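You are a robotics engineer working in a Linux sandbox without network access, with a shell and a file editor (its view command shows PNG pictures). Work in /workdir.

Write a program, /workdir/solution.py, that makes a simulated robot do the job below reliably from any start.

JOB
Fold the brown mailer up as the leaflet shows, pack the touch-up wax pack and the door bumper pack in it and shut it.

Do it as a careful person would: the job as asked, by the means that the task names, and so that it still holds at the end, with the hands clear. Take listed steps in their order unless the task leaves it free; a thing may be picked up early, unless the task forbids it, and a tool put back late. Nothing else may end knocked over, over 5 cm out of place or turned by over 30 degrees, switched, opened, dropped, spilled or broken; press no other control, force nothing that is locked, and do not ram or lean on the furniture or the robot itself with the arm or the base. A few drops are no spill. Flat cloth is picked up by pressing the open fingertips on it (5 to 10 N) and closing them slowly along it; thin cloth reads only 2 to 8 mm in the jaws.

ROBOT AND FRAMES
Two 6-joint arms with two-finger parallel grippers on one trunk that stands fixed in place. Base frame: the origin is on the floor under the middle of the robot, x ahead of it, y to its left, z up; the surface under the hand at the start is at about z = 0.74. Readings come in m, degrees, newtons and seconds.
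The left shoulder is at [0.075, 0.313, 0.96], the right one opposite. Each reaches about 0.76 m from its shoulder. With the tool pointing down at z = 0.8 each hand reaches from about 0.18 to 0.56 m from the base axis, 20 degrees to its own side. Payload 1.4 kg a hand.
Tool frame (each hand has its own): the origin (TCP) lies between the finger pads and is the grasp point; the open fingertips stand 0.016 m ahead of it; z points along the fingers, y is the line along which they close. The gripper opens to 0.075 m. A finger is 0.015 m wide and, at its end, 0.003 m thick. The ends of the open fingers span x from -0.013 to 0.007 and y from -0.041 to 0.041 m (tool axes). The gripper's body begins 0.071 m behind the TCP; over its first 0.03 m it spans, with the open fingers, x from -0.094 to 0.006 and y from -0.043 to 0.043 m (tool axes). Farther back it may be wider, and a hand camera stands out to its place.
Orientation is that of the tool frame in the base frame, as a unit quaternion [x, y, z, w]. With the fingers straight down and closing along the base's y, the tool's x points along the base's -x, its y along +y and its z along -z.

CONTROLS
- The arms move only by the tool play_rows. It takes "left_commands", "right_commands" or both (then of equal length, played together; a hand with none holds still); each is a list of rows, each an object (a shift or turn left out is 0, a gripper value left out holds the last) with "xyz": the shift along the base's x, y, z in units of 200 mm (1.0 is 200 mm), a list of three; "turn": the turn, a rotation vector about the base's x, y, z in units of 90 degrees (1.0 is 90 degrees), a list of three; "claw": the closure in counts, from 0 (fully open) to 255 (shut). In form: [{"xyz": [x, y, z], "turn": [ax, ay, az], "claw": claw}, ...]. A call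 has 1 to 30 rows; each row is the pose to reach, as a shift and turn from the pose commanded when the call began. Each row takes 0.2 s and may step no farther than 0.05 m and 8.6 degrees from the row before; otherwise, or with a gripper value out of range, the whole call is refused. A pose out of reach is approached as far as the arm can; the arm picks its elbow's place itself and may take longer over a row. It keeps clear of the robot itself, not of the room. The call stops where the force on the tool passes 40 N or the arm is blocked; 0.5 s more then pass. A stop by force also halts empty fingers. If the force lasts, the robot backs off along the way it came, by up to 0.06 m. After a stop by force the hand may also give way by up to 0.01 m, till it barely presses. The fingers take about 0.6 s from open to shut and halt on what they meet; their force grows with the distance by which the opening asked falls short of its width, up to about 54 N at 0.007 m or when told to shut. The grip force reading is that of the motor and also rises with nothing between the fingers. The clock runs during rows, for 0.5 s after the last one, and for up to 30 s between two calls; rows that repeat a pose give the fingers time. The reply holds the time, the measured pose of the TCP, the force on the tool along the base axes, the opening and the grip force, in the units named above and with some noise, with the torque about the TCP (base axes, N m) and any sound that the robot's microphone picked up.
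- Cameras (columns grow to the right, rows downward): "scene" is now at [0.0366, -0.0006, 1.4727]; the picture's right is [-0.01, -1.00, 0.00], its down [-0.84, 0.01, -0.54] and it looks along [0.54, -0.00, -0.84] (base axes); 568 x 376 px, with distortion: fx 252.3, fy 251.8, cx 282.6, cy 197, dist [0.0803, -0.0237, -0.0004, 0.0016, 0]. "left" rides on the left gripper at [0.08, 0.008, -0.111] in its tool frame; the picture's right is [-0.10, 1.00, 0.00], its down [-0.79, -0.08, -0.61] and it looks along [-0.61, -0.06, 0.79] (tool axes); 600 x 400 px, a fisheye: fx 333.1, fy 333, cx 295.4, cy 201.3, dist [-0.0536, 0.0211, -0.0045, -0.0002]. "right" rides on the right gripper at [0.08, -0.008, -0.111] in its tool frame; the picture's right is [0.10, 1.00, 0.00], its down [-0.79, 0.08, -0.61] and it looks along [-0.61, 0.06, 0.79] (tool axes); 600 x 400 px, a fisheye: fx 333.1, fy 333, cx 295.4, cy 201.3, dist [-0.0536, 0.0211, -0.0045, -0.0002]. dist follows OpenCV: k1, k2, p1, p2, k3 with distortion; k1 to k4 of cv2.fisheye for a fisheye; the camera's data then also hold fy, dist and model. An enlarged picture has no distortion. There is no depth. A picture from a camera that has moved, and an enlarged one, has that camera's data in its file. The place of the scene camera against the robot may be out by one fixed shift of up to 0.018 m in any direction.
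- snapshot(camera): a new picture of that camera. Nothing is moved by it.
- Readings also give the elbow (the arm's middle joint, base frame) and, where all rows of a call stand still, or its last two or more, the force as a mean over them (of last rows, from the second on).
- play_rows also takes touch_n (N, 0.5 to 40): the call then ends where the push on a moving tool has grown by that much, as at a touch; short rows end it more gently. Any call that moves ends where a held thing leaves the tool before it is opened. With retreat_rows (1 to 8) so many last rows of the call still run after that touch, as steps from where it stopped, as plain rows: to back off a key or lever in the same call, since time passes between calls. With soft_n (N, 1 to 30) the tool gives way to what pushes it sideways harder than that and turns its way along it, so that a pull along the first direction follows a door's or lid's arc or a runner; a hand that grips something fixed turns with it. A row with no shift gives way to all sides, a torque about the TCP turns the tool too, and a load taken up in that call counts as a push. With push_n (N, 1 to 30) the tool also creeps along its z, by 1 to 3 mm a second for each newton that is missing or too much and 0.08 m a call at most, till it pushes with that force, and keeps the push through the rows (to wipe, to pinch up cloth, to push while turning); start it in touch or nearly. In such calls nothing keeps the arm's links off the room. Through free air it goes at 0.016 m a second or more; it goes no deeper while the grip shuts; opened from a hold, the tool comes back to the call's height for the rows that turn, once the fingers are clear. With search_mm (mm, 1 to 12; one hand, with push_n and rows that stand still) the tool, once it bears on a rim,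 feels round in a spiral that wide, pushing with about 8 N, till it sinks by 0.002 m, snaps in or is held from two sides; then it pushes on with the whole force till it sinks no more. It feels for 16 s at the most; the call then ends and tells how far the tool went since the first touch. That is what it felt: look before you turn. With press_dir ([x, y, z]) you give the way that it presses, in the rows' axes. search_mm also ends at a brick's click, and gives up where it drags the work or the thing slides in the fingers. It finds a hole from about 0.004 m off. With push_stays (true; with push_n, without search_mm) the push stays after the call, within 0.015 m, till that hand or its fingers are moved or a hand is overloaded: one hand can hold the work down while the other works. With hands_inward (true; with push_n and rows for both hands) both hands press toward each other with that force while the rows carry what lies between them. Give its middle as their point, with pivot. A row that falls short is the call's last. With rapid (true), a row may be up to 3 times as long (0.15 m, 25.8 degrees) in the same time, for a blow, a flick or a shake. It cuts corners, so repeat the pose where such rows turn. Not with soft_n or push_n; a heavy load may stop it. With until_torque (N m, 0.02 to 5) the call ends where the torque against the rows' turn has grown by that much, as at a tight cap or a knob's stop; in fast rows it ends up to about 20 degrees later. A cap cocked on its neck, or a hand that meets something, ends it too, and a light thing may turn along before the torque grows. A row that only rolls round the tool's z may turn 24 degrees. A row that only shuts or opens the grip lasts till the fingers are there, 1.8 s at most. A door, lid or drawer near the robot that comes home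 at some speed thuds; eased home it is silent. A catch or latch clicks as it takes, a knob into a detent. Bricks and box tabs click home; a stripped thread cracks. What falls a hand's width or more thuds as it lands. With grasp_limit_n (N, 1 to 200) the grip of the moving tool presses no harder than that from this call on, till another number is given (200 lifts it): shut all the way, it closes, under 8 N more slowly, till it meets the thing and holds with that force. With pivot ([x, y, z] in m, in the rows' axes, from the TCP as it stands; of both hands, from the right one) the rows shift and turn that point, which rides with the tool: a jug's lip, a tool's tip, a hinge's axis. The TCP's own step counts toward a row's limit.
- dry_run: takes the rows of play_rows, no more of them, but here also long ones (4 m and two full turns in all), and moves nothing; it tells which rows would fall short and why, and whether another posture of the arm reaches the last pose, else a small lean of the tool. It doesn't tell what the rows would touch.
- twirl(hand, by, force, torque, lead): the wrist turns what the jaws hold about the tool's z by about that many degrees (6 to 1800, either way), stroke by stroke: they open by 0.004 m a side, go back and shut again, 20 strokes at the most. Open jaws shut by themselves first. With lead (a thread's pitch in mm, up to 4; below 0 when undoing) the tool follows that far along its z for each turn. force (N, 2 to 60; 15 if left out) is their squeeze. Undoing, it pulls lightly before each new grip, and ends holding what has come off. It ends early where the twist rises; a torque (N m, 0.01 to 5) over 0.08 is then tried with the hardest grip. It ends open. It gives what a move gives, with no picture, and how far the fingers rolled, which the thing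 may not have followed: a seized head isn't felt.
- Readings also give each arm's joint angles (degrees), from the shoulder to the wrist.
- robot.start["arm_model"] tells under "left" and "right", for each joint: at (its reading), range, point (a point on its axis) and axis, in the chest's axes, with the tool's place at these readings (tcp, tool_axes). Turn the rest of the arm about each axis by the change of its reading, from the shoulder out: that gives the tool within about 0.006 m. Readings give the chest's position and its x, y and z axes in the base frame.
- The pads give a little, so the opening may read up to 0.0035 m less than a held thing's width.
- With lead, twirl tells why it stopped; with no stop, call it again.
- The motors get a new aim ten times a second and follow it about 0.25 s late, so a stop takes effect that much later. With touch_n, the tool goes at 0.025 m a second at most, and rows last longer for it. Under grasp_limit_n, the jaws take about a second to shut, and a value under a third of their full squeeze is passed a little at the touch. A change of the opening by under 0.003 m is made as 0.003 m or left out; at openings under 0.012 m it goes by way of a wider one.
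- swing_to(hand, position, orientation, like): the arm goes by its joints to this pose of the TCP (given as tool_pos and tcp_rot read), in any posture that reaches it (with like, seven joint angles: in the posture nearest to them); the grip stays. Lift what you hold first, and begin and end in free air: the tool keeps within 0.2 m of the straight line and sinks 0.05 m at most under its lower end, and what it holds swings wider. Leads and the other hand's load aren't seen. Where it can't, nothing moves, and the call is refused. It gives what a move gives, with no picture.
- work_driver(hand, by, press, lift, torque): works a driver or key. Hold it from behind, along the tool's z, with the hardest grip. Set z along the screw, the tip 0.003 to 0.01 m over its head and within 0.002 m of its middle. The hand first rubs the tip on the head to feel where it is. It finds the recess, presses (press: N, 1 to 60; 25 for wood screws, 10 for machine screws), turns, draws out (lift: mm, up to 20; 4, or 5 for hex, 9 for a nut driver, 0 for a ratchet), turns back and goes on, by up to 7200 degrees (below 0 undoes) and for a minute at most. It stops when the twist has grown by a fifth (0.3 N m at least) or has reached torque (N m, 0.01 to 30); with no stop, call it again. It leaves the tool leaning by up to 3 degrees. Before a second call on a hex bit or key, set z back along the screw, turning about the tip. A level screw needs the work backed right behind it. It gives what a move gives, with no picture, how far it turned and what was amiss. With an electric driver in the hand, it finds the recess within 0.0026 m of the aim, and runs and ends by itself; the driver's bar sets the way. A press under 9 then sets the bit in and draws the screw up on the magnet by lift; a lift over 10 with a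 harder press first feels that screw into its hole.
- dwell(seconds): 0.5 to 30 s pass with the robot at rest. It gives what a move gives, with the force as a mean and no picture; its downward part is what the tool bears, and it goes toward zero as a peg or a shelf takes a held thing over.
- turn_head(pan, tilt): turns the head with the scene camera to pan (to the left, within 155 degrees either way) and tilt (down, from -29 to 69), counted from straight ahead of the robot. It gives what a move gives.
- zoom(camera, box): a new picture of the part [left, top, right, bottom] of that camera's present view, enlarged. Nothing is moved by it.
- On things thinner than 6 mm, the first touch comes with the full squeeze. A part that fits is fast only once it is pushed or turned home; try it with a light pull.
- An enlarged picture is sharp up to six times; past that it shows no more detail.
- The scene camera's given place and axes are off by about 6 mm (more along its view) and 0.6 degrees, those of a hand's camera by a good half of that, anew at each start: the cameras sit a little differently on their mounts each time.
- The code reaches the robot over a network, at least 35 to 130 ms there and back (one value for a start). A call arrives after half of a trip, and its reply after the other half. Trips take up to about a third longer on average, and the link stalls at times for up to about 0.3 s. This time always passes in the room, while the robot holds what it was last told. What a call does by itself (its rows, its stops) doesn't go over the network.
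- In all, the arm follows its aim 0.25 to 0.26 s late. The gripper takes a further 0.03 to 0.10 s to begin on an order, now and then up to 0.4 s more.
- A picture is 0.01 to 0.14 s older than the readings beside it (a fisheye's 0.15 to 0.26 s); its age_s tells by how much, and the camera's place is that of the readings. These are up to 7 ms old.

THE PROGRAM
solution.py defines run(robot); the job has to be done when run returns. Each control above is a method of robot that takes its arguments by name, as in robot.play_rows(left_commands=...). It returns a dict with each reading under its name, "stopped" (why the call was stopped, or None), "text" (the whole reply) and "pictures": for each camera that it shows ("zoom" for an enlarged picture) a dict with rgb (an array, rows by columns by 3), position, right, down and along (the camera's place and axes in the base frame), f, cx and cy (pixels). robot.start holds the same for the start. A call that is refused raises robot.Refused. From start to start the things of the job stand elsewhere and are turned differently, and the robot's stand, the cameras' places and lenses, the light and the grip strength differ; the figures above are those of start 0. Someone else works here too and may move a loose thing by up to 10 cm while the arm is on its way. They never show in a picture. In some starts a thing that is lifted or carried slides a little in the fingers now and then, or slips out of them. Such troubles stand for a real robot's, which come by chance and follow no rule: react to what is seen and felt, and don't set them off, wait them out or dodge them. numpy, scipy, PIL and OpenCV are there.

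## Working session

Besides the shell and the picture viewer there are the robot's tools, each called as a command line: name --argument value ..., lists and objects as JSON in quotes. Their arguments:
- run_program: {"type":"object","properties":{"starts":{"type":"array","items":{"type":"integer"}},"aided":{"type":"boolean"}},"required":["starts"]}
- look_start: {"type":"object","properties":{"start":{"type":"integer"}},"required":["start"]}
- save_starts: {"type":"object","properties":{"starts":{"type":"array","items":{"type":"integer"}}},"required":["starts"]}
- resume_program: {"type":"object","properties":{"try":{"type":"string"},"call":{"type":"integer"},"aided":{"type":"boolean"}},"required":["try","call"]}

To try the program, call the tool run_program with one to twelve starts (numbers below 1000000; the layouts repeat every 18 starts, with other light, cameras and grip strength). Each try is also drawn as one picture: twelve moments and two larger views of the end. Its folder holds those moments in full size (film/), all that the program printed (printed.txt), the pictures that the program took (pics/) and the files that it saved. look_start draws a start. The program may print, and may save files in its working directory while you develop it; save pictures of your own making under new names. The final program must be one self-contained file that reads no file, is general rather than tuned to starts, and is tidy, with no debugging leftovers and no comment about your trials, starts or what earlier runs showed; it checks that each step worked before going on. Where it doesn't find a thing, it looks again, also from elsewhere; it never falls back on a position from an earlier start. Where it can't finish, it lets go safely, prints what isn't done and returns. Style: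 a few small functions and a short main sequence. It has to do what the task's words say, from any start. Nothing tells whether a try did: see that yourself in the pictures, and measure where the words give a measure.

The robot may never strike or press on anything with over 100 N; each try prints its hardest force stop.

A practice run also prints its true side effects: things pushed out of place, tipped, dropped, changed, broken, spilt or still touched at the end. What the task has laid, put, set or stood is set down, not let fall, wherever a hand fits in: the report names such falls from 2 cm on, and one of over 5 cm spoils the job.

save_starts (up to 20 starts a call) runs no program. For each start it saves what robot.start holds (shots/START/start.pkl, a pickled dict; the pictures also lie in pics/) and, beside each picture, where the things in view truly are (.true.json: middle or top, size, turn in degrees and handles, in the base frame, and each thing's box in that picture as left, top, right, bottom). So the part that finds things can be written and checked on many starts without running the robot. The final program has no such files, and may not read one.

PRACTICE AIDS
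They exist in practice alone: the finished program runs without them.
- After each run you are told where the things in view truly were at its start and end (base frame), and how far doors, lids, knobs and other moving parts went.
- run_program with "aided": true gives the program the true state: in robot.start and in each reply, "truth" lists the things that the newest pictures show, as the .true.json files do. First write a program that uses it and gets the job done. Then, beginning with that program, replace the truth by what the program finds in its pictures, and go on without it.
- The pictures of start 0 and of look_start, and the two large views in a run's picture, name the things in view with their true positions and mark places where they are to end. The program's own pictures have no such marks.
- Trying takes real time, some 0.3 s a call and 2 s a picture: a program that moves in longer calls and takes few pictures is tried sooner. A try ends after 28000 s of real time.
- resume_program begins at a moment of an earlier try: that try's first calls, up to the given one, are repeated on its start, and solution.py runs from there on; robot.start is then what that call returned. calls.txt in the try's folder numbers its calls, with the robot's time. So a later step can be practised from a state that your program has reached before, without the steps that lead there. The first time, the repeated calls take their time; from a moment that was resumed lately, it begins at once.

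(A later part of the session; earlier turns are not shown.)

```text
truly, at the start (base frame, m): brown mailer middle [0.319, -0.107, 0.741], turned -87.0 degrees; touch-up wax pack middle [0.411, 0.267, 0.749], turned -139.0 degrees; brown mailer inside top [0.323, -0.107, 0.743], turned -87.0 degrees; door bumper pack middle [0.466, -0.354, 0.749], turned -143.0 degrees; brown mailer left wall top middle [0.311, 0.053, 0.741], turned to 0.0 degrees (shut 90.0, open 0.0); brown mailer left inner wall middle [0.31, 0.087, 0.741], turned to 0.0 degrees (shut 90.0, open 0.0); brown mailer left outer wall middle [0.313, 0.018, 0.741], turned to -0.0 degrees (shut 90.0, open 0.0); brown mailer left front ear middle [0.227, 0.004, 0.741], turned to -0.0 degrees (shut 90.0, open 0.0); brown mailer left back ear middle [0.4, 0.012, 0.741], turned to 0.0 degrees (shut 90.0, open 0.0); brown mailer front wall middle [0.231, -0.111, 0.741], turned to 0.0 degrees (shut 90.0, open 0.0); brown mailer back wall middle [0.407, -0.103, 0.741], turned to -0.0 degrees (shut 90.0, open 0.0); brown mailer left lid wing middle [0.488, 0.006, 0.741], turned to 0.0 degrees (shut 90.0, open 0.0); brown mailer right inner wall middle [0.328, -0.301, 0.741], turned to 0.0 degrees (shut 90.0, open 0.0); brown mailer right wall top middle [0.326, -0.267, 0.741], turned to 0.0 degrees (shut 90.0, open 0.0); brown mailer lid middle [0.493, -0.099, 0.741], turned to -0.0 degrees (shut 90.0, open 0.0); brown mailer right front ear middle [0.238, -0.226, 0.741], turned to -0.0 degrees (shut 90.0, open 0.0)
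truly, at the end (base frame, m): brown mailer middle [0.376, -0.005, 0.741], turned -79.0 degrees; touch-up wax pack middle [0.38, 0.005, 0.752], turned 100.0 degrees; door bumper pack middle [0.393, -0.011, 0.77], turned -80.0 degrees; black bar pull middle [0.481, 0.7, 0.825], turned -95.0 degrees; brown mailer left wall top middle [0.359, 0.083, 0.804], turned to 91.2 degrees (shut 90.0, open 0.0); brown mailer left outer wall middle [0.358, 0.086, 0.773], turned to 89.6 degrees (shut 90.0, open 0.0); brown mailer left inner wall middle [0.359, 0.079, 0.773], turned to 88.1 degrees (shut 90.0, open 0.0); brown mailer left lid wing middle [0.362, 0.075, 0.779], turned to 91.2 degrees (shut 90.0, open 0.0); brown mailer right wall top middle [0.393, -0.094, 0.805], turned to 83.0 degrees (shut 90.0, open 0.0); cabinet hinge carton middle [0.32, 0.78, 0.832], turned 180.0 degrees; brown mailer right outer wall middle [0.394, -0.097, 0.773], turned to 89.6 degrees (shut 90.0, open 0.0); brown mailer right inner wall middle [0.393, -0.09, 0.774], turned to 96.3 degrees (shut 90.0, open 0.0); brown mailer right lid wing middle [0.393, -0.085, 0.779], turned to 92.7 degrees (shut 90.0, open 0.0); brown mailer right back ear middle [0.424, -0.088, 0.771], turned to 89.5 degrees (shut 90.0, open 0.0)
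truly, parts that move: brown mailer left wall top turns from 90 (shut) to 0 (open) degrees: 0 at the start, -0.2 to 99.1 on the way, 91.2 at the end; brown mailer left inner wall turns from 90 (shut) to 0 (open) degrees: 0 at the start, 0 to 108.5 on the way, 88.1 at the end; brown mailer left outer wall turns from 90 (shut) to 0 (open) degrees: -0 at the start, -0 to 90.4 on the way, 89.6 at the end; brown mailer left front ear turns from 90 (shut) to 0 (open) degrees: -0 at the start, -10.6 to 147.1 on the way, 89.5 at the end; brown mailer left back ear turns from 90 (shut) to 0 (open) degrees: 0 at the start, -5.4 to 147.9 on the way, 89.5 at the end; brown mailer front wall turns from 90 (shut) to 0 (open) degrees: 0 at the start, 0 to 140 on the way, 89.4 at the end; brown mailer back wall turns from 90 (shut) to 0 (open) degrees: -0 at the start, -0 to 138.1 on the way, 90.9 at the end; brown mailer left lid wing turns from 90 (shut) to 0 (open) degrees: 0 at the start, 0 to 154 on the way, 91.2 at the end
The mailer is folded, packed and shut.

start 94: the program ran to its end; ended at 1045 s after 467 calls; force stops 0; side effects: none; picture: runs/133_start94/film.png
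truly, at the start (base frame, m): brown mailer middle [0.346, 0.018, 0.741], turned -85.0 degrees; touch-up wax pack middle [0.447, 0.283, 0.749], turned -163.0 degrees; brown mailer inside top [0.35, 0.018, 0.743], turned -85.0 degrees; door bumper pack middle [0.393, -0.366, 0.749], turned 134.0 degrees; brown mailer right front ear middle [0.27, -0.104, 0.741], turned to -0.0 degrees (shut 90.0, open 0.0); brown mailer left outer wall middle [0.336, 0.143, 0.741], turned to -0.0 degrees (shut 90.0, open 0.0); brown mailer right wall top middle [0.36, -0.141, 0.741], turned to 0.0 degrees (shut 90.0, open 0.0); brown mailer right inner wall middle [0.363, -0.175, 0.741], turned to 0.0 degrees (shut 90.0, open 0.0); brown mailer left front ear middle [0.25, 0.125, 0.741], turned to -0.0 degrees (shut 90.0, open 0.0); brown mailer right outer wall middle [0.357, -0.106, 0.741], turned to -0.0 degrees (shut 90.0, open 0.0); brown mailer left wall top middle [0.333, 0.177, 0.741], turned to 0.0 degrees (shut 90.0, open 0.0); brown mailer left inner wall middle [0.33, 0.212, 0.741], turned to 0.0 degrees (shut 90.0, open 0.0); brown mailer left back ear middle [0.423, 0.14, 0.741], turned to 0.0 degrees (shut 90.0, open 0.0); brown mailer front wall middle [0.259, 0.011, 0.741], turned to 0.0 degrees (shut 90.0, open 0.0); brown mailer back wall middle [0.434, 0.026, 0.741], turned to -0.0 degrees (shut 90.0, open 0.0); brown mailer right back ear middle [0.442, -0.089, 0.741], turned to 0.0 degrees (shut 90.0, open 0.0)
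truly, at the end (base frame, m): brown mailer middle [0.359, 0.01, 0.741], turned -76.0 degrees; touch-up wax pack middle [0.363, 0.021, 0.752], turned 103.0 degrees; brown mailer left wall top middle [0.337, 0.097, 0.804], turned to 91.7 degrees (shut 90.0, open 0.0); black bar pull middle [0.481, 0.7, 0.825], turned -95.0 degrees; brown mailer left outer wall middle [0.336, 0.101, 0.773], turned to 89.6 degrees (shut 90.0, open 0.0); cabinet hinge carton middle [0.32, 0.78, 0.832], turned 180.0 degrees; brown mailer left inner wall middle [0.338, 0.094, 0.773], turned to 87.7 degrees (shut 90.0, open 0.0); brown mailer left lid wing middle [0.34, 0.089, 0.779], turned to 90.9 degrees (shut 90.0, open 0.0); brown mailer right wall top middle [0.381, -0.078, 0.805], turned to 85.1 degrees (shut 90.0, open 0.0); brown mailer right outer wall middle [0.381, -0.081, 0.773], turned to 89.6 degrees (shut 90.0, open 0.0); brown mailer right inner wall middle [0.38, -0.074, 0.774], turned to 94.2 degrees (shut 90.0, open 0.0); brown mailer right lid wing middle [0.38, -0.07, 0.779], turned to 89.1 degrees (shut 90.0, open 0.0); brown mailer right back ear middle [0.411, -0.07, 0.771], turned to 89.5 degrees (shut 90.0, open 0.0)
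truly, parts that move: brown mailer right front ear turns from 90 (shut) to 0 (open) degrees: -0 at the start, -12.2 to 147.3 on the way, 89.5 at the end; brown mailer left outer wall turns from 90 (shut) to 0 (open) degrees: -0 at the start, -0.3 to 90.4 on the way, 89.6 at the end; brown mailer right wall top turns from 90 (shut) to 0 (open) degrees: 0 at the start, -0.1 to 99.3 on the way, 85.1 at the end; brown mailer right inner wall turns from 90 (shut) to 0 (open) degrees: 0 at the start, 0 to 108.7 on the way, 94.2 at the end; brown mailer left front ear turns from 90 (shut) to 0 (open) degrees: -0 at the start, -12.2 to 148.5 on the way, 89.5 at the end; brown mailer right outer wall turns from 90 (shut) to 0 (open) degrees: -0 at the start, -0.6 to 95 on the way, 89.6 at the end; brown mailer left wall top turns from 90 (shut) to 0 (open) degrees: 0 at the start, -0.2 to 99.3 on the way, 91.7 at the end; brown mailer left inner wall turns from 90 (shut) to 0 (open) degrees: 0 at the start, 0 to 109.7 on the way, 87.7 at the end
The mailer is folded, packed and shut.

start 95: the program ran to its end; ended at 1099 s after 472 calls; force stops 0; side effects: none; picture: runs/133_start95/film.png
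truly, at the start (base frame, m): brown mailer middle [0.371, 0.11, 0.741], turned -70.0 degrees; touch-up wax pack middle [0.443, 0.44, 0.749], turned -108.0 degrees; brown mailer inside top [0.375, 0.111, 0.743], turned -70.0 degrees; door bumper pack middle [0.469, -0.278, 0.749], turned -66.0 degrees; black bar pull middle [0.481, 0.85, 0.825], turned -95.0 degrees; brown mailer left inner wall middle [0.304, 0.292, 0.741], turned to 0.0 degrees (shut 90.0, open 0.0); cabinet hinge carton middle [0.32, 0.93, 0.832], turned 180.0 degrees; brown mailer left wall top middle [0.316, 0.26, 0.741], turned to 0.0 degrees (shut 90.0, open 0.0); brown mailer left outer wall middle [0.328, 0.227, 0.741], turned to -0.0 degrees (shut 90.0, open 0.0); brown mailer left back ear middle [0.413, 0.248, 0.741], turned to 0.0 degrees (shut 90.0, open 0.0); brown mailer right inner wall middle [0.438, -0.072, 0.741], turned to 0.0 degrees (shut 90.0, open 0.0); brown mailer right front ear middle [0.33, -0.028, 0.741], turned to -0.0 degrees (shut 90.0, open 0.0); brown mailer left lid wing middle [0.499, 0.269, 0.741], turned to 0.0 degrees (shut 90.0, open 0.0); brown mailer right wall top middle [0.427, -0.04, 0.741], turned to 0.0 degrees (shut 90.0, open 0.0); brown mailer left front ear middle [0.25, 0.187, 0.741], turned to -0.0 degrees (shut 90.0, open 0.0)
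truly, at the end (base frame, m): brown mailer middle [0.369, 0.008, 0.741], turned -78.0 degrees; touch-up wax pack middle [0.373, 0.016, 0.752], turned 102.0 degrees; brown mailer left wall top middle [0.35, 0.096, 0.804], turned to 91.7 degrees (shut 90.0, open 0.0); brown mailer left outer wall middle [0.349, 0.099, 0.773], turned to 89.6 degrees (shut 90.0, open 0.0); brown mailer left inner wall middle [0.351, 0.092, 0.773], turned to 87.6 degrees (shut 90.0, open 0.0); brown mailer left lid wing middle [0.353, 0.088, 0.779], turned to 91.4 degrees (shut 90.0, open 0.0); brown mailer right wall top middle [0.389, -0.08, 0.805], turned to 83.8 degrees (shut 90.0, open 0.0); brown mailer right outer wall middle [0.389, -0.083, 0.773], turned to 89.6 degrees (shut 90.0, open 0.0); brown mailer right inner wall middle [0.388, -0.076, 0.774], turned to 95.5 degrees (shut 90.0, open 0.0); brown mailer right lid wing middle [0.388, -0.072, 0.779], turned to 89.1 degrees (shut 90.0, open 0.0)
truly, parts that move: brown mailer left inner wall turns from 90 (shut) to 0 (open) degrees: 0 at the start, 0 to 99.7 on the way, 87.6 at the end; brown mailer left wall top turns from 90 (shut) to 0 (open) degrees: 0 at the start, -0.1 to 99.5 on the way, 91.7 at the end; brown mailer left outer wall turns from 90 (shut) to 0 (open) degrees: -0 at the start, -0.2 to 90.4 on the way, 89.6 at the end; brown mailer left back ear turns from 90 (shut) to 0 (open) degrees: 0 at the start, -8.1 to 146.7 on the way, 89.5 at the end; brown mailer right inner wall turns from 90 (shut) to 0 (open) degrees: 0 at the start, 0 to 109.7 on the way, 95.5 at the end; brown mailer right front ear turns from 90 (shut) to 0 (open) degrees: -0 at the start, -5.2 to 147.2 on the way, 89.5 at the end;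 brown mailer left lid wing turns from 90 (shut) to 0 (open) degrees: 0 at the start, 0 to 154.2 on the way, 91.4 at the end; brown mailer right wall top turns from 90 (shut) to 0 (open) degrees: 0 at the start, -0.1 to 88.8 on the way, 83.8 at the end
The mailer is folded, packed and shut.
```

```bash
cd /workdir && cmp core.py solution.py && echo same && wc -l solution.py src/*.py && ls runs | tail -15 && cat runs/133_start87/printed.txt | tail -20 && tail -40 runs/133_start87/calls.txt
```

```text
same
  1583 solution.py
   161 src/a_model.py
   153 src/b_sight.py
   210 src/c_arm.py
   295 src/d_calib.py
    70 src/dev.py
   149 src/e_steps.py
   197 src/f_fold.py
   174 src/g_pack.py
   108 src/h_shut.py
   136 src/i_main.py
  3236 total
130_start77
131_start77
132_start72
133_start84
133_start85
133_start86
133_start87
133_start88
133_start89
133_start90
133_start91
133_start92
133_start93
133_start94
133_start95
crack_front_wall: a move was cut short (out of reach)
crack_front_wall: a move was cut short (out of reach)
crack_front_wall: a move was cut short (out of reach)
The job is not done: folding the front wall did not work.
197 435.4 s play_rows
198 436.2 s play_rows
199 437.8 s play_rows
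200 438.6 s play_rows
201 439.4 s play_rows
202 443.3 s play_rows
203 444.1 s swing_to
204 447.3 s play_rows
205 451.5 s play_rows
206 452.3 s play_rows
207 452.3 s zoom
208 458.4 s play_rows
209 460.5 s play_rows
210 463.2 s play_rows
211 466.8 s play_rows
212 468.8 s play_rows
213 471.8 s play_rows
214 476.4 s play_rows
215 482.9 s dwell
216 485.5 s play_rows
217 488.9 s play_rows
218 490.2 s play_rows
219 493.7 s play_rows
220 494.9 s play_rows
221 495.8 s play_rows
222 497.4 s play_rows
223 498.2 s play_rows
224 499.8 s play_rows
225 500.6 s play_rows
226 502.2 s play_rows
227 502.9 s play_rows
228 503.7 s play_rows
229 507.7 s play_rows
230 508.5 s swing_to
231 511.5 s play_rows
232 515.7 s play_rows
233 516.5 s play_rows
234 516.5 s zoom
235 519.3 s play_rows
236 520.0 s play_rows
```

```bash
cd /workdir && cat src/f_fold.py
```

```text
# ---------------------------------------------------------------- folding the box

LEAST_EAR = 77


def lift_lid(rig):
    """Takes the flat lid by its right wing and lifts it till the back wall stays ajar."""
    left, right, wing = *rig.arms, "right lid wing"

    def grip(angle, jaws=0, force=0):
        rig.shape["back wall"] = angle
        axes = spin(0, -angle, 0) @ posture(right, 38, 15 - 0.55 * angle)
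        return rig.goal(on_flap(rig, wing, 52, 24, 172), axes, force * np.array([-sin(angle), 0, cos(angle)]), jaws)
    hold(rig, left, (175, 55), posture(left, 10, 15), (0, -2, -17))
    pry(rig, right, wing, 53.4, 190, posture(right, 10, 20), 7, 23)
    arc = [push_goal(rig, wing, angle, reach, along, CARD / 2, posture(right, lean, 18), 2.5, 40)
           for angle, reach, along, lean in ((5, 45, 190, 10), (20, 45, 190, 10), (35, 42, 188, 14), (50, 36, 182, 24))]
    rig.move({right: [*arc, grip(0, 12), *[grip(0)] * 4]}, 6, grasp_limit_n=15)
    let_go(rig, left)
    hold(rig, left, (-15, 62), posture(left, 38, roll=90), -13 * UP)
    rig.move({right: [grip(angle, 0, 2) for angle in range(12, 97, 12)]}, 8)
    rig.call("dwell", seconds=5)
    rig.move({right: [grip(80), grip(65), grip(58), grip(58, 30)]}, 8, grasp_limit_n=200)
    draw_back(rig, right)
    let_go(rig, left)


def bend_back_wall(rig):
    """Gets behind the lid and pushes the back wall over."""
    left, right, ajar = *rig.arms, rig.shape["back wall"]

    def behind(angle, gap, lean, v=-52, force=1):
        return push_goal(rig, "back wall", angle, 102, v, gap, posture(right, lean, 4), force)
    hold_side_flap(rig, left, -15)
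    beside = behind(ajar, 55, 55, -175, 0)
    rig.move({right: [beside._replace(tip=beside.tip + (0, -20, 60)), beside]})
    rig.move({right: [behind(ajar, 55, 55, force=0)]}, 15)
    route = [behind(*stage) for stage in ((52, 28, 55), (70, 15, 55), (90, 7, 52), (110, 4, 45), (125, 3, 40), (135, 3, 35), (144, 3, 30))
             if stage[0] > ajar]
    overbend(rig, right, route, 1, 3)
    rig.move({right: [behind(70, 20, 55, force=0)]}, 10)
    draw_back(rig, right)
    let_go(rig, left)


def crack_front_wall(rig):
    """Holds the front wall flat and tips the rest up by the right wing, till the crease between them stays ajar."""
    left, right, wing = *rig.arms, "right lid wing"
    crease, back, ajar = on_flap(rig, "front wall", 0, 0, 0), rig.shape["back wall"], min(rig.shape[wing], 35)

    def grip(tilt, jaws=0, force=0, bent=-3):
        rig.shape["back wall"] = back - 0.36 * tilt
        tipped, arm = spin(0, -tilt, 0), on_flap(rig, wing, bent, 26, 182) - crease
        axes = tipped @ spin(0, 90 - rig.shape["back wall"], 0) @ posture(right, 48, 0, 0.6 * bent, 90)
        return rig.goal(crease + tipped @ arm, axes, force * tipped @ unit(np.cross(arm, (0, 1, 0))), jaws)
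    hold(rig, left, (-73, 15), posture(left, 44, 0, 36, 115), -15 * UP)
    enter(rig, right, grip(0, 60, 0, ajar))
    rig.move({right: [grip(0)] * 5}, 8, grasp_limit_n=15)
    rig.move({right: [grip(tilt, 0, 1.5) for tilt in range(10, 51, 10)]}, 8)
    rig.call("dwell", seconds=6)
    rig.move({right: [grip(38), grip(27)]}, 8)
    let_go(rig, left)
    draw_back(rig, left, 60)
    rig.move({right: [grip(15), grip(0), grip(0, 40)]}, 8, grasp_limit_n=200)
    draw_back(rig, right)


def bend_front_wall(rig):
    left, right, ajar = *rig.arms, rig.shape["front wall"]

    def behind(angle, force=1):
        return rim_goal(rig, "front wall", angle, 62.4, 20, posture(right, -33 + angle / 12, 37, -90), force)
    hold(rig, left, (22, 64), posture(left, 45, 0, 3, 92), -22 * UP)
    under = behind(ajar - 4, 0)
    rig.move({right: [under._replace(tip=under.tip + (-12, 0, 80))]})
    rig.move({right: [under._replace(tip=under.tip + (-12, 0, 0)), under]}, 6)
    overbend(rig, right, [behind(angle) for angle in range(35, 146, 11) if angle > ajar], 2, 8)
    draw_back(rig, right)
    let_go(rig, left)


def swing_flap(rig, arm, name, along, posture_at, most):
    """Pushes a small flap of an upright panel from behind till it is well past square."""
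    route = [push_goal(rig, name, angle, 42, along, 4, posture_at(angle), 1)
             for angle in np.r_[np.linspace(rig.shape[name] - 18, 70, 5), 90, 110, 130, 146]]
    enter(rig, arm, route[0]._replace(force=0 * UP), 60)
    overbend(rig, arm, route[1:], 0.5, most)
    draw_back(rig, arm)


def fold_ears(rig, arm):
    """Folds the ears on an arm's side in, while the other arm holds the mailer down."""
    def from_behind(angle):
        return posture(arm, 59, 0, np.clip(0.3 * angle - 9, 0, 34), 25 - angle / 6)
    holder = rig.other(arm)
    if locked(rig.shape, holder.side):
        hold_floor(rig, holder, 42)
    else:
        hold_side_flap(rig, holder, -8)
    for end, along, posture_at in ("back", 73, from_behind), ("front", -71, lambda _: posture(arm, 47, roll=90)):
        if rig.shape[f"{arm.side} {end} ear"] < LEAST_EAR:
            swing_flap(rig, arm, f"{arm.side} {end} ear", along, posture_at, 3)
    let_go(rig, holder)


def side_panels(arm):
    return [f"{arm.side} {part}" for part in ("outer wall", "wall top", "inner wall")]


def raise_side(rig, arm):
    """Pries the end of a side flap up and lifts it till the outer wall stays half up."""
    outer, top, inner = side_panels(arm)

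    def rim(raised, curled, lean):
        rig.shape.update({outer: raised, top: curled / 2})
        return rim_goal(rig, inner, curled / 2, 60.6, 0, posture(arm, lean, 10), 1)
    hold_floor(rig, rig.other(arm))
    pry(rig, arm, top, 67.4, 0, posture(arm, 10, 10), 5, 38)
    overbend(rig, arm, [rim(*stage) for stage in ((3, 22, 20), (15, 28, 30), (30, 33, 30), (45, 37, 30), (60, 40, 30), (75, 42, 30))], 1, 4)
    draw_back(rig, arm)
    let_go(rig, rig.other(arm))


def press_ears(rig, arm):
    """Presses on the top edges of both ears on an arm's side and draws them together, which stands their walls upright."""
    def on_ears(height, jaws, press=0):
        return rig.goal((2.7, arm.sign * inboard, height), posture(arm, 51, 0, 3 - rig.shape["yaw"], -90), -press * UP, jaws)
    inboard = 76 + np.mean([30 * cos(rig.shape[f"{arm.side} {end} ear"]) for end in ("front", "back")])
    rig.move({arm: [on_ears(135, OPEN)]})
    rig.move({arm: [on_ears(76, OPEN), on_ears(65, OPEN), on_ears(65, OPEN, 17)]}, 6)
    rig.move({arm: between(arm.goal, on_ears(54.5, 31, 18), 9)})
    rig.move({arm: [on_ears(55, 34.5, 16)] * 2})


def inner_wall_goal(rig, arm, raised, curled, lean, jaws=60, reach=41, gap=3.5, force=1):
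    """A goal with one finger's pad on the inner wall and the other finger behind the outer wall."""
    outer, top, inner = side_panels(arm)
    rig.shape.update({outer: raised, top: curled / 2})
    along, pitch = (np.interp(curled, (60, 100), ends) for ends in ((5, 19), (42, 49)))
    return push_goal(rig, inner, curled / 2, reach, along, gap, posture(arm, lean, pitch), force, -jaws)


def level_inner_wall(rig, arm):
    """Stands the outer wall upright by pushing the inner wall over till it lies level above the box."""
    raised, top, inner = (rig.shape[name] for name in side_panels(arm))
    raised, curled = min(raised, 55), min(top + inner, 112)
    stages = (55, 35, 35), (69, 45, 32), (78, 58, 29), (81, 75, 26), (81, 93, 23)
    if curled > 75:
        stages = [(angle, 112, 100 - angle, 54) for angle in (65, 75, 85, 90)]
    hold_floor(rig, rig.other(arm))
    enter(rig, arm, inner_wall_goal(rig, arm, raised, curled, 35, gap=18, force=0), 60)
    push_along(rig, arm, [inner_wall_goal(rig, arm, *stage) for stage in stages], 1.5, 6)
    let_go(rig, rig.other(arm))


def click_tabs(rig, arm):
    """Sinks astride the double wall till the palm presses on its top, and pinches it till the tabs click into their slots.

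    A firm pinch brings the tabs over the slots, a twist of the wrist dips them in, and easing the jaws lets them sink.
    """
    def astride(height, press, jaws, twist=0):
        tip = 26, arm.sign * (89.5 + 44 * sin(twist)), height
        return rig.goal(tip, posture(arm, -twist, 50), -press * UP, jaws)._replace(lever=PALM)
    closing = [inner_wall_goal(rig, arm, 90, *stage, 2, 0) for stage in ((156, -11, 32, 36), (170, -6, 17, 35))]
    rig.move({arm: closing[:1]}, 4)
    rig.move({arm: [closing[1], astride(31, 0, 13), astride(20, 11, 14)]}, 2)
    height = np.clip(rig.place_of(arm)[2], 19, 25)
    for twist in 9, 11, 13, 13:
        for stage in (10, 14, -4), (10, 0, -4), (17, 0, twist), (18, 14, 4):
            if not rig.clicks:
                rig.move({arm: [astride(height, *stage)] * 3}, 4)


def roll_side(rig, arm):
    """Rolls the inner wall down with one finger while the other backs the outer wall, and locks it."""
    trapped = rig.shape[f"{arm.side} wall top"] + rig.shape[f"{arm.side} inner wall"] > 160 or arm is rig.left
    level_inner_wall(rig, arm)
    if trapped:
        park(rig, rig.other(arm))
    else:
        press_ears(rig, rig.left)
    rolling = [inner_wall_goal(rig, arm, 90, *stage, 38, 2, 3) for stage in ((100, 20, 52), (118, 11, 47), (140, 0, 37))]
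    rig.clicks = 0
    with suppress(Trouble):
        rig.move({arm: [goal._replace(force=goal.force * UP) for goal in rolling]}, 4, grasp_limit_n=200)
        click_tabs(rig, arm)
    let_go(rig, arm, lift=10)
    if not rig.clicks:
        unrolling = [*rolling[::-1], inner_wall_goal(rig, arm, 70, 100, 35, OPEN)]
        rig.move({arm: [goal._replace(force=0 * UP) for goal in unrolling]}, 6)
    rig.move({arm: [arm.goal._replace(tip=arm.goal.tip + 80 * UP)]}, 15)
    if not trapped:
        let_go(rig, rig.left)
    if rig.clicks:
        return {f"{arm.side} tabs": True, **dict(zip(side_panels(arm), (90, 80, 100))), "front wall": 88, "back wall": 86}
```

```bash
cd /workdir && cat src/c_arm.py
```

```text
# ---------------------------------------------------------------- arms

Goal = namedtuple("Goal", "tip axes force jaws lever", defaults=(np.zeros(3), None, 0))
JOINTS = [0, 1, 3, 4, 5, 6]
TIP = 16.0
PALM = 87.0
OPEN = 75.0
DOWN = spin(0, 180, 0)
STIFFNESS = np.radians([80, 80, 80, 10, 10, 10])
FRICTION = np.array([0.27, 0.65, 0.53, 0.42, 0.42, 0.38])
MOST_GIVE = 17.5
FLEX = np.array([0.12, 0.12, 0.15, 0.3, 0.5, 0.5])


class Arm:
    """An arm's joints: what they read, how far that is off, and what to command so that the fingertips arrive."""

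    def __init__(self, side, start):
        model, chest = start["arm_model"][side], np.array(start["chest axes"]).T
        self.side, self.sign = side, SIDES[side]
        self.home, self.limits = np.array(model["at"])[JOINTS], np.array(model["range"])[JOINTS]
        self.pivots = (np.array(model["point"])[JOINTS] @ chest.T + start["chest position"]) * 1e3
        self.shafts = unit(np.array(model["axis"])[JOINTS] @ chest.T)
        self.axes = Rotation.from_matrix(chest @ np.array(model["tool_axes"]).T).as_matrix()
        self.tip = (chest @ model["tcp"] + start["chest position"]) * 1e3 + TIP * self.axes[:, 2]
        self.offsets, self.joints, self.jaws, self.tilt = np.zeros(6), self.home, OPEN, 0
        self.read(start)
        self.restart()

    def read(self, reply):
        self.read_axes = Rotation.from_quat(reply[f"{self.side}_tcp_rot"]).as_matrix()
        self.read_tip = np.array(reply[f"{self.side}_tool_pos"]) * 1e3 + TIP * self.read_axes[:, 2]
        self.joints = self.solve(self.read_tip, self.read_axes, np.array(reply[f"{self.side}_joint angles"])[JOINTS])
        self.width, self.squeeze = reply[f"{self.side}_grip_width"] * 1e3, reply[f"{self.side}_gripper_force"]

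    def restart(self):
        """Takes the place where the arm stands as the one that it was sent to, which holds only roughly."""
        self.command, self.aim, self.drift = Goal(self.read_tip, self.read_axes), self.joints, np.zeros(6)
        self.goal, self.adrift = Goal(*self.true_pose()), True

    def chain(self, joints):
        """Fingertip, tool axes, and each joint's pivot and shaft."""
        turn, shift, pivots, shafts = np.eye(3), np.zeros(3), [], []
        for pivot, shaft, angle in zip(self.pivots, self.shafts, joints - self.home):
            pivots.append(turn @ pivot + shift)
            shafts.append(turn @ shaft)
            turn = turn @ spin(*shaft * angle)
            shift = pivots[-1] - turn @ pivot
        return turn @ self.tip + shift, turn @ self.axes, np.array(pivots), np.array(shafts)

    def solve(self, tip, axes, joints):
        for _ in range(60):
            at, turned, pivots, shafts = self.chain(joints)
            miss = np.r_[tip - at, 4 * turn_between(turned, axes)]
            if np.linalg.norm(miss) < 0.02:
                break
            slopes = np.vstack([np.radians(np.cross(shafts, at - pivots)).T, 4 * shafts.T])
            step = np.linalg.solve(slopes.T @ slopes + 0.01 * np.eye(6), slopes.T @ miss)
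            joints = joints + step * min(1, 15 / abs(step).max())
            joints[2] = max(joints[2], 28)
        return joints

    def reaches(self, tip, axes):
        """Whether the arm gets there with a bent elbow and no joint at its stop."""
        joints = self.solve(tip, axes, self.home)
        inside = (joints > self.limits[:, 0] + 8) & (joints < self.limits[:, 1] - 8)
        return inside.all() and joints[2] > 48 and np.linalg.norm(self.chain(joints)[0] - tip) < 1

    def torques(self, joints, force, lever=0):
        """The joint torques (N m) that carry the arm's weight, and those that exert a force so far behind the fingertip."""
        tip, axes, pivots, shafts = self.chain(joints)
        centres = [pivots[0], *(pivots[1:4] + pivots[2:5]) / 2, pivots[5], tip + axes @ (-30, 0, -116)]
        weights = np.array([0, 9.8, 9.8, 3.9, 3.9, 7.8])
        moments = [weights[k:] @ (centres[k:] - pivots[k]) for k in range(6)]
        return ((shafts * np.cross(moments, (0, 0, 1))).sum(1) / 1e3,
                (shafts * np.cross(tip - lever * axes[:, 2] - pivots, force)).sum(1) / 1e3)

    def bend(self, joints):
        """By how much the true joint angles exceed those that are read."""
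        return self.offsets - FLEX * self.torques(joints, np.zeros(3))[0]

    def true_pose(self, joints=None):
        joints = self.joints if joints is None else joints
        return self.chain(joints + self.bend(joints))[:2]

    def lead(self, goal):
        """The pose to command for a goal: ahead of it by the joints' friction and by the give under the force."""
        bend = self.bend(self.aim)
        aim = self.solve(goal.tip, goal.axes, self.aim + bend) - bend
        self.drift = np.clip(self.drift + (aim - self.aim) / 0.1, -1, 1)
        self.aim, self.goal = aim, goal
        give = self.torques(aim, goal.force, goal.lever)[1] / STIFFNESS
        give *= MOST_GIVE / max(MOST_GIVE, np.linalg.norm(give @ self.chain(aim)[3]))
        return Goal(*self.chain(aim + self.drift * FRICTION + give)[:2], jaws=goal.jaws)

    def rows(self, commands):
        """The rows of one call that leads through the commanded poses."""
        (tip, axes, *_), self.command = self.command, commands[-1]
        rows = []
        for command in commands:
            shift = command.tip - tip - TIP * (command.axes - axes)[:, 2]
            rows.append({"xyz": (shift / 200).tolist(), "turn": (turn_between(axes, command.axes) / 90).tolist()})
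            if command.jaws is not None:
                rows[-1]["claw"], self.jaws = int(round(255 * (1 - command.jaws / OPEN))), command.jaws
        return rows


def between(start, end, count):
    """Evenly spaced goals after start, up to end."""
    turn = turn_between(start.axes, end.axes)
    opening = end.jaws if start.jaws is None else start.jaws
    return [Goal(start.tip + part * (end.tip - start.tip), spin(*part * turn) @ start.axes,
                 start.force + part * (end.force - start.force),
                 None if end.jaws is None else opening + part * (end.jaws - opening), end.lever)
            for part in np.arange(1, count + 1) / count]


def in_step(routes, pace, swing):
    """Goals along the arms' routes, as many for each, at most pace (mm) and swing (degrees) apart."""
    def rows_needed(start, end):
        way = np.linalg.norm(end.tip - start.tip) + 2 * np.linalg.norm(end.force - start.force)
        return int(np.ceil(max(1, way / pace, np.linalg.norm(turn_between(start.axes, end.axes)) / swing)))
    paths = {arm: [] for arm in routes}
    for leg in range(1, max(map(len, routes.values()))):
        ends = {arm: (route[min(leg, len(route)) - 1], route[min(leg, len(route) - 1)]) for arm, route in routes.items()}
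        count = max(rows_needed(*pair) for pair in ends.values())
        for arm, pair in ends.items():
            paths[arm] += between(*pair, count)
    return paths


class Rig:
    """The robot, its two arms and what is known of the mailer."""

    def __init__(self, robot):
        self.robot = robot
        self.arms = self.left, self.right = Arm("left", robot.start), Arm("right", robot.start)
        self.shape, self.clicks = {}, 0

    def call(self, name, **arguments):
        try:
            reply = getattr(self.robot, name)(**arguments)
        except self.robot.Refused as refusal:
            raise Trouble(f"{name} was refused ({refusal})") from refusal
        self.clicks += reply["text"].count("click")
        for arm in self.arms:
            if f"{arm.side}_tool_pos" in reply:
                arm.read(reply)
        return reply

    def move(self, routes, pace=30, **options):
        """Leads the arms through their goals together; it goes on after a slip or a row that falls just short."""
        paths = in_step({arm: [arm.goal, *route] for arm, route in routes.items()}, pace, min(5.5, pace / 2))
        paths = {arm: [*map(arm.lead, path)] for arm, path in paths.items()}
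        resting = {arm: Goal(arm.read_tip, arm.read_axes) for arm in self.arms if arm not in routes}
        while any(paths.values()):
            paths = in_step({arm: [arm.command, *path] for arm, path in paths.items()}, 45, 8)
            reply = self.call("play_rows", **{f"{arm.side}_commands": arm.rows(path[:30]) for arm, path in paths.items()}, **options)
            slipped = re.search(r"row (\d+).*left the tool", reply["stopped"] or "")
            short = re.search(r"(\w+) hand out of reach.*?row (\d+).*short by ([\d.]+) m and ([\d.]+) deg", reply["text"])
            if slipped:
                paths = {arm: paths.get(arm, [])[int(slipped[1]) - 1:] or [arm.command] for arm in self.arms}
                for arm in self.arms:
                    arm.command, arm.adrift = resting.get(arm, Goal(arm.read_tip, arm.read_axes)), True
            elif short and not reply["stopped"] and float(short[3]) < 0.016 and float(short[4]) < 8:
                for arm, path in paths.items():
                    arm.command, paths[arm] = path[int(short[2]) - 1], path[int(short[2]):]
                    if arm.side == short[1]:
                        arm.command, arm.adrift = Goal(arm.read_tip, arm.read_axes), True
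            elif reply["stopped"] or "out of reach" in reply["text"]:
                for arm in self.arms if reply["stopped"] else routes:
                    arm.restart()
                raise Trouble(f"a move was cut short ({reply['stopped'] or 'out of reach'})")
            else:
                paths = {arm: path[30:] for arm, path in paths.items()}

    def swing(self, arm, goal):
        """Sends an arm to a goal by its joints, after which its commanded pose is exactly known."""
        arm.aim = arm.home
        tip, axes = arm.lead(goal)[:2]
        reply = self.call("swing_to", hand=arm.side, position=((tip - TIP * axes[:, 2]) / 1e3).tolist(),
                          orientation=Rotation.from_matrix(axes).as_quat().tolist(), like=np.insert(arm.aim, 2, 0).tolist())
        arm.command, arm.adrift = Goal(tip, axes), False
        if reply["stopped"]:
            arm.restart()
            raise Trouble(f"a swing was cut short ({reply['stopped']})")

    def goal(self, tip, axes, force=(0, 0, 0), jaws=0):
        """A goal given in the mailer's frame."""
        yaw = spin(0, 0, self.shape["yaw"])
        return Goal(yaw @ tip + (self.shape["x"], self.shape["y"], TABLE), yaw @ axes, yaw @ force, jaws)

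    def other(self, arm):
        return self.right if arm is self.left else self.left

    def place_of(self, arm):
        """Where an arm's fingertips are in the mailer's frame."""
        tip = arm.true_pose()[0]
        return (tip - (self.shape["x"], self.shape["y"], TABLE)) @ spin(0, 0, self.shape["yaw"])


def posture(arm, lean=0, pitch=0, turn=0, roll=0):
    """Tool axes: the wrist pitched toward the robot, leaned out to its own side and then swung to the front.

    The gripper's bulky side faces away from the robot; a roll of 90 turns it toward the other arm.
    """
    return (spin(0, 0, arm.sign * turn) @ spin(-arm.sign * lean, 0, 0) @ spin(0, -pitch, 0) @ DOWN
            @ spin(0, 0, arm.sign * roll))
```

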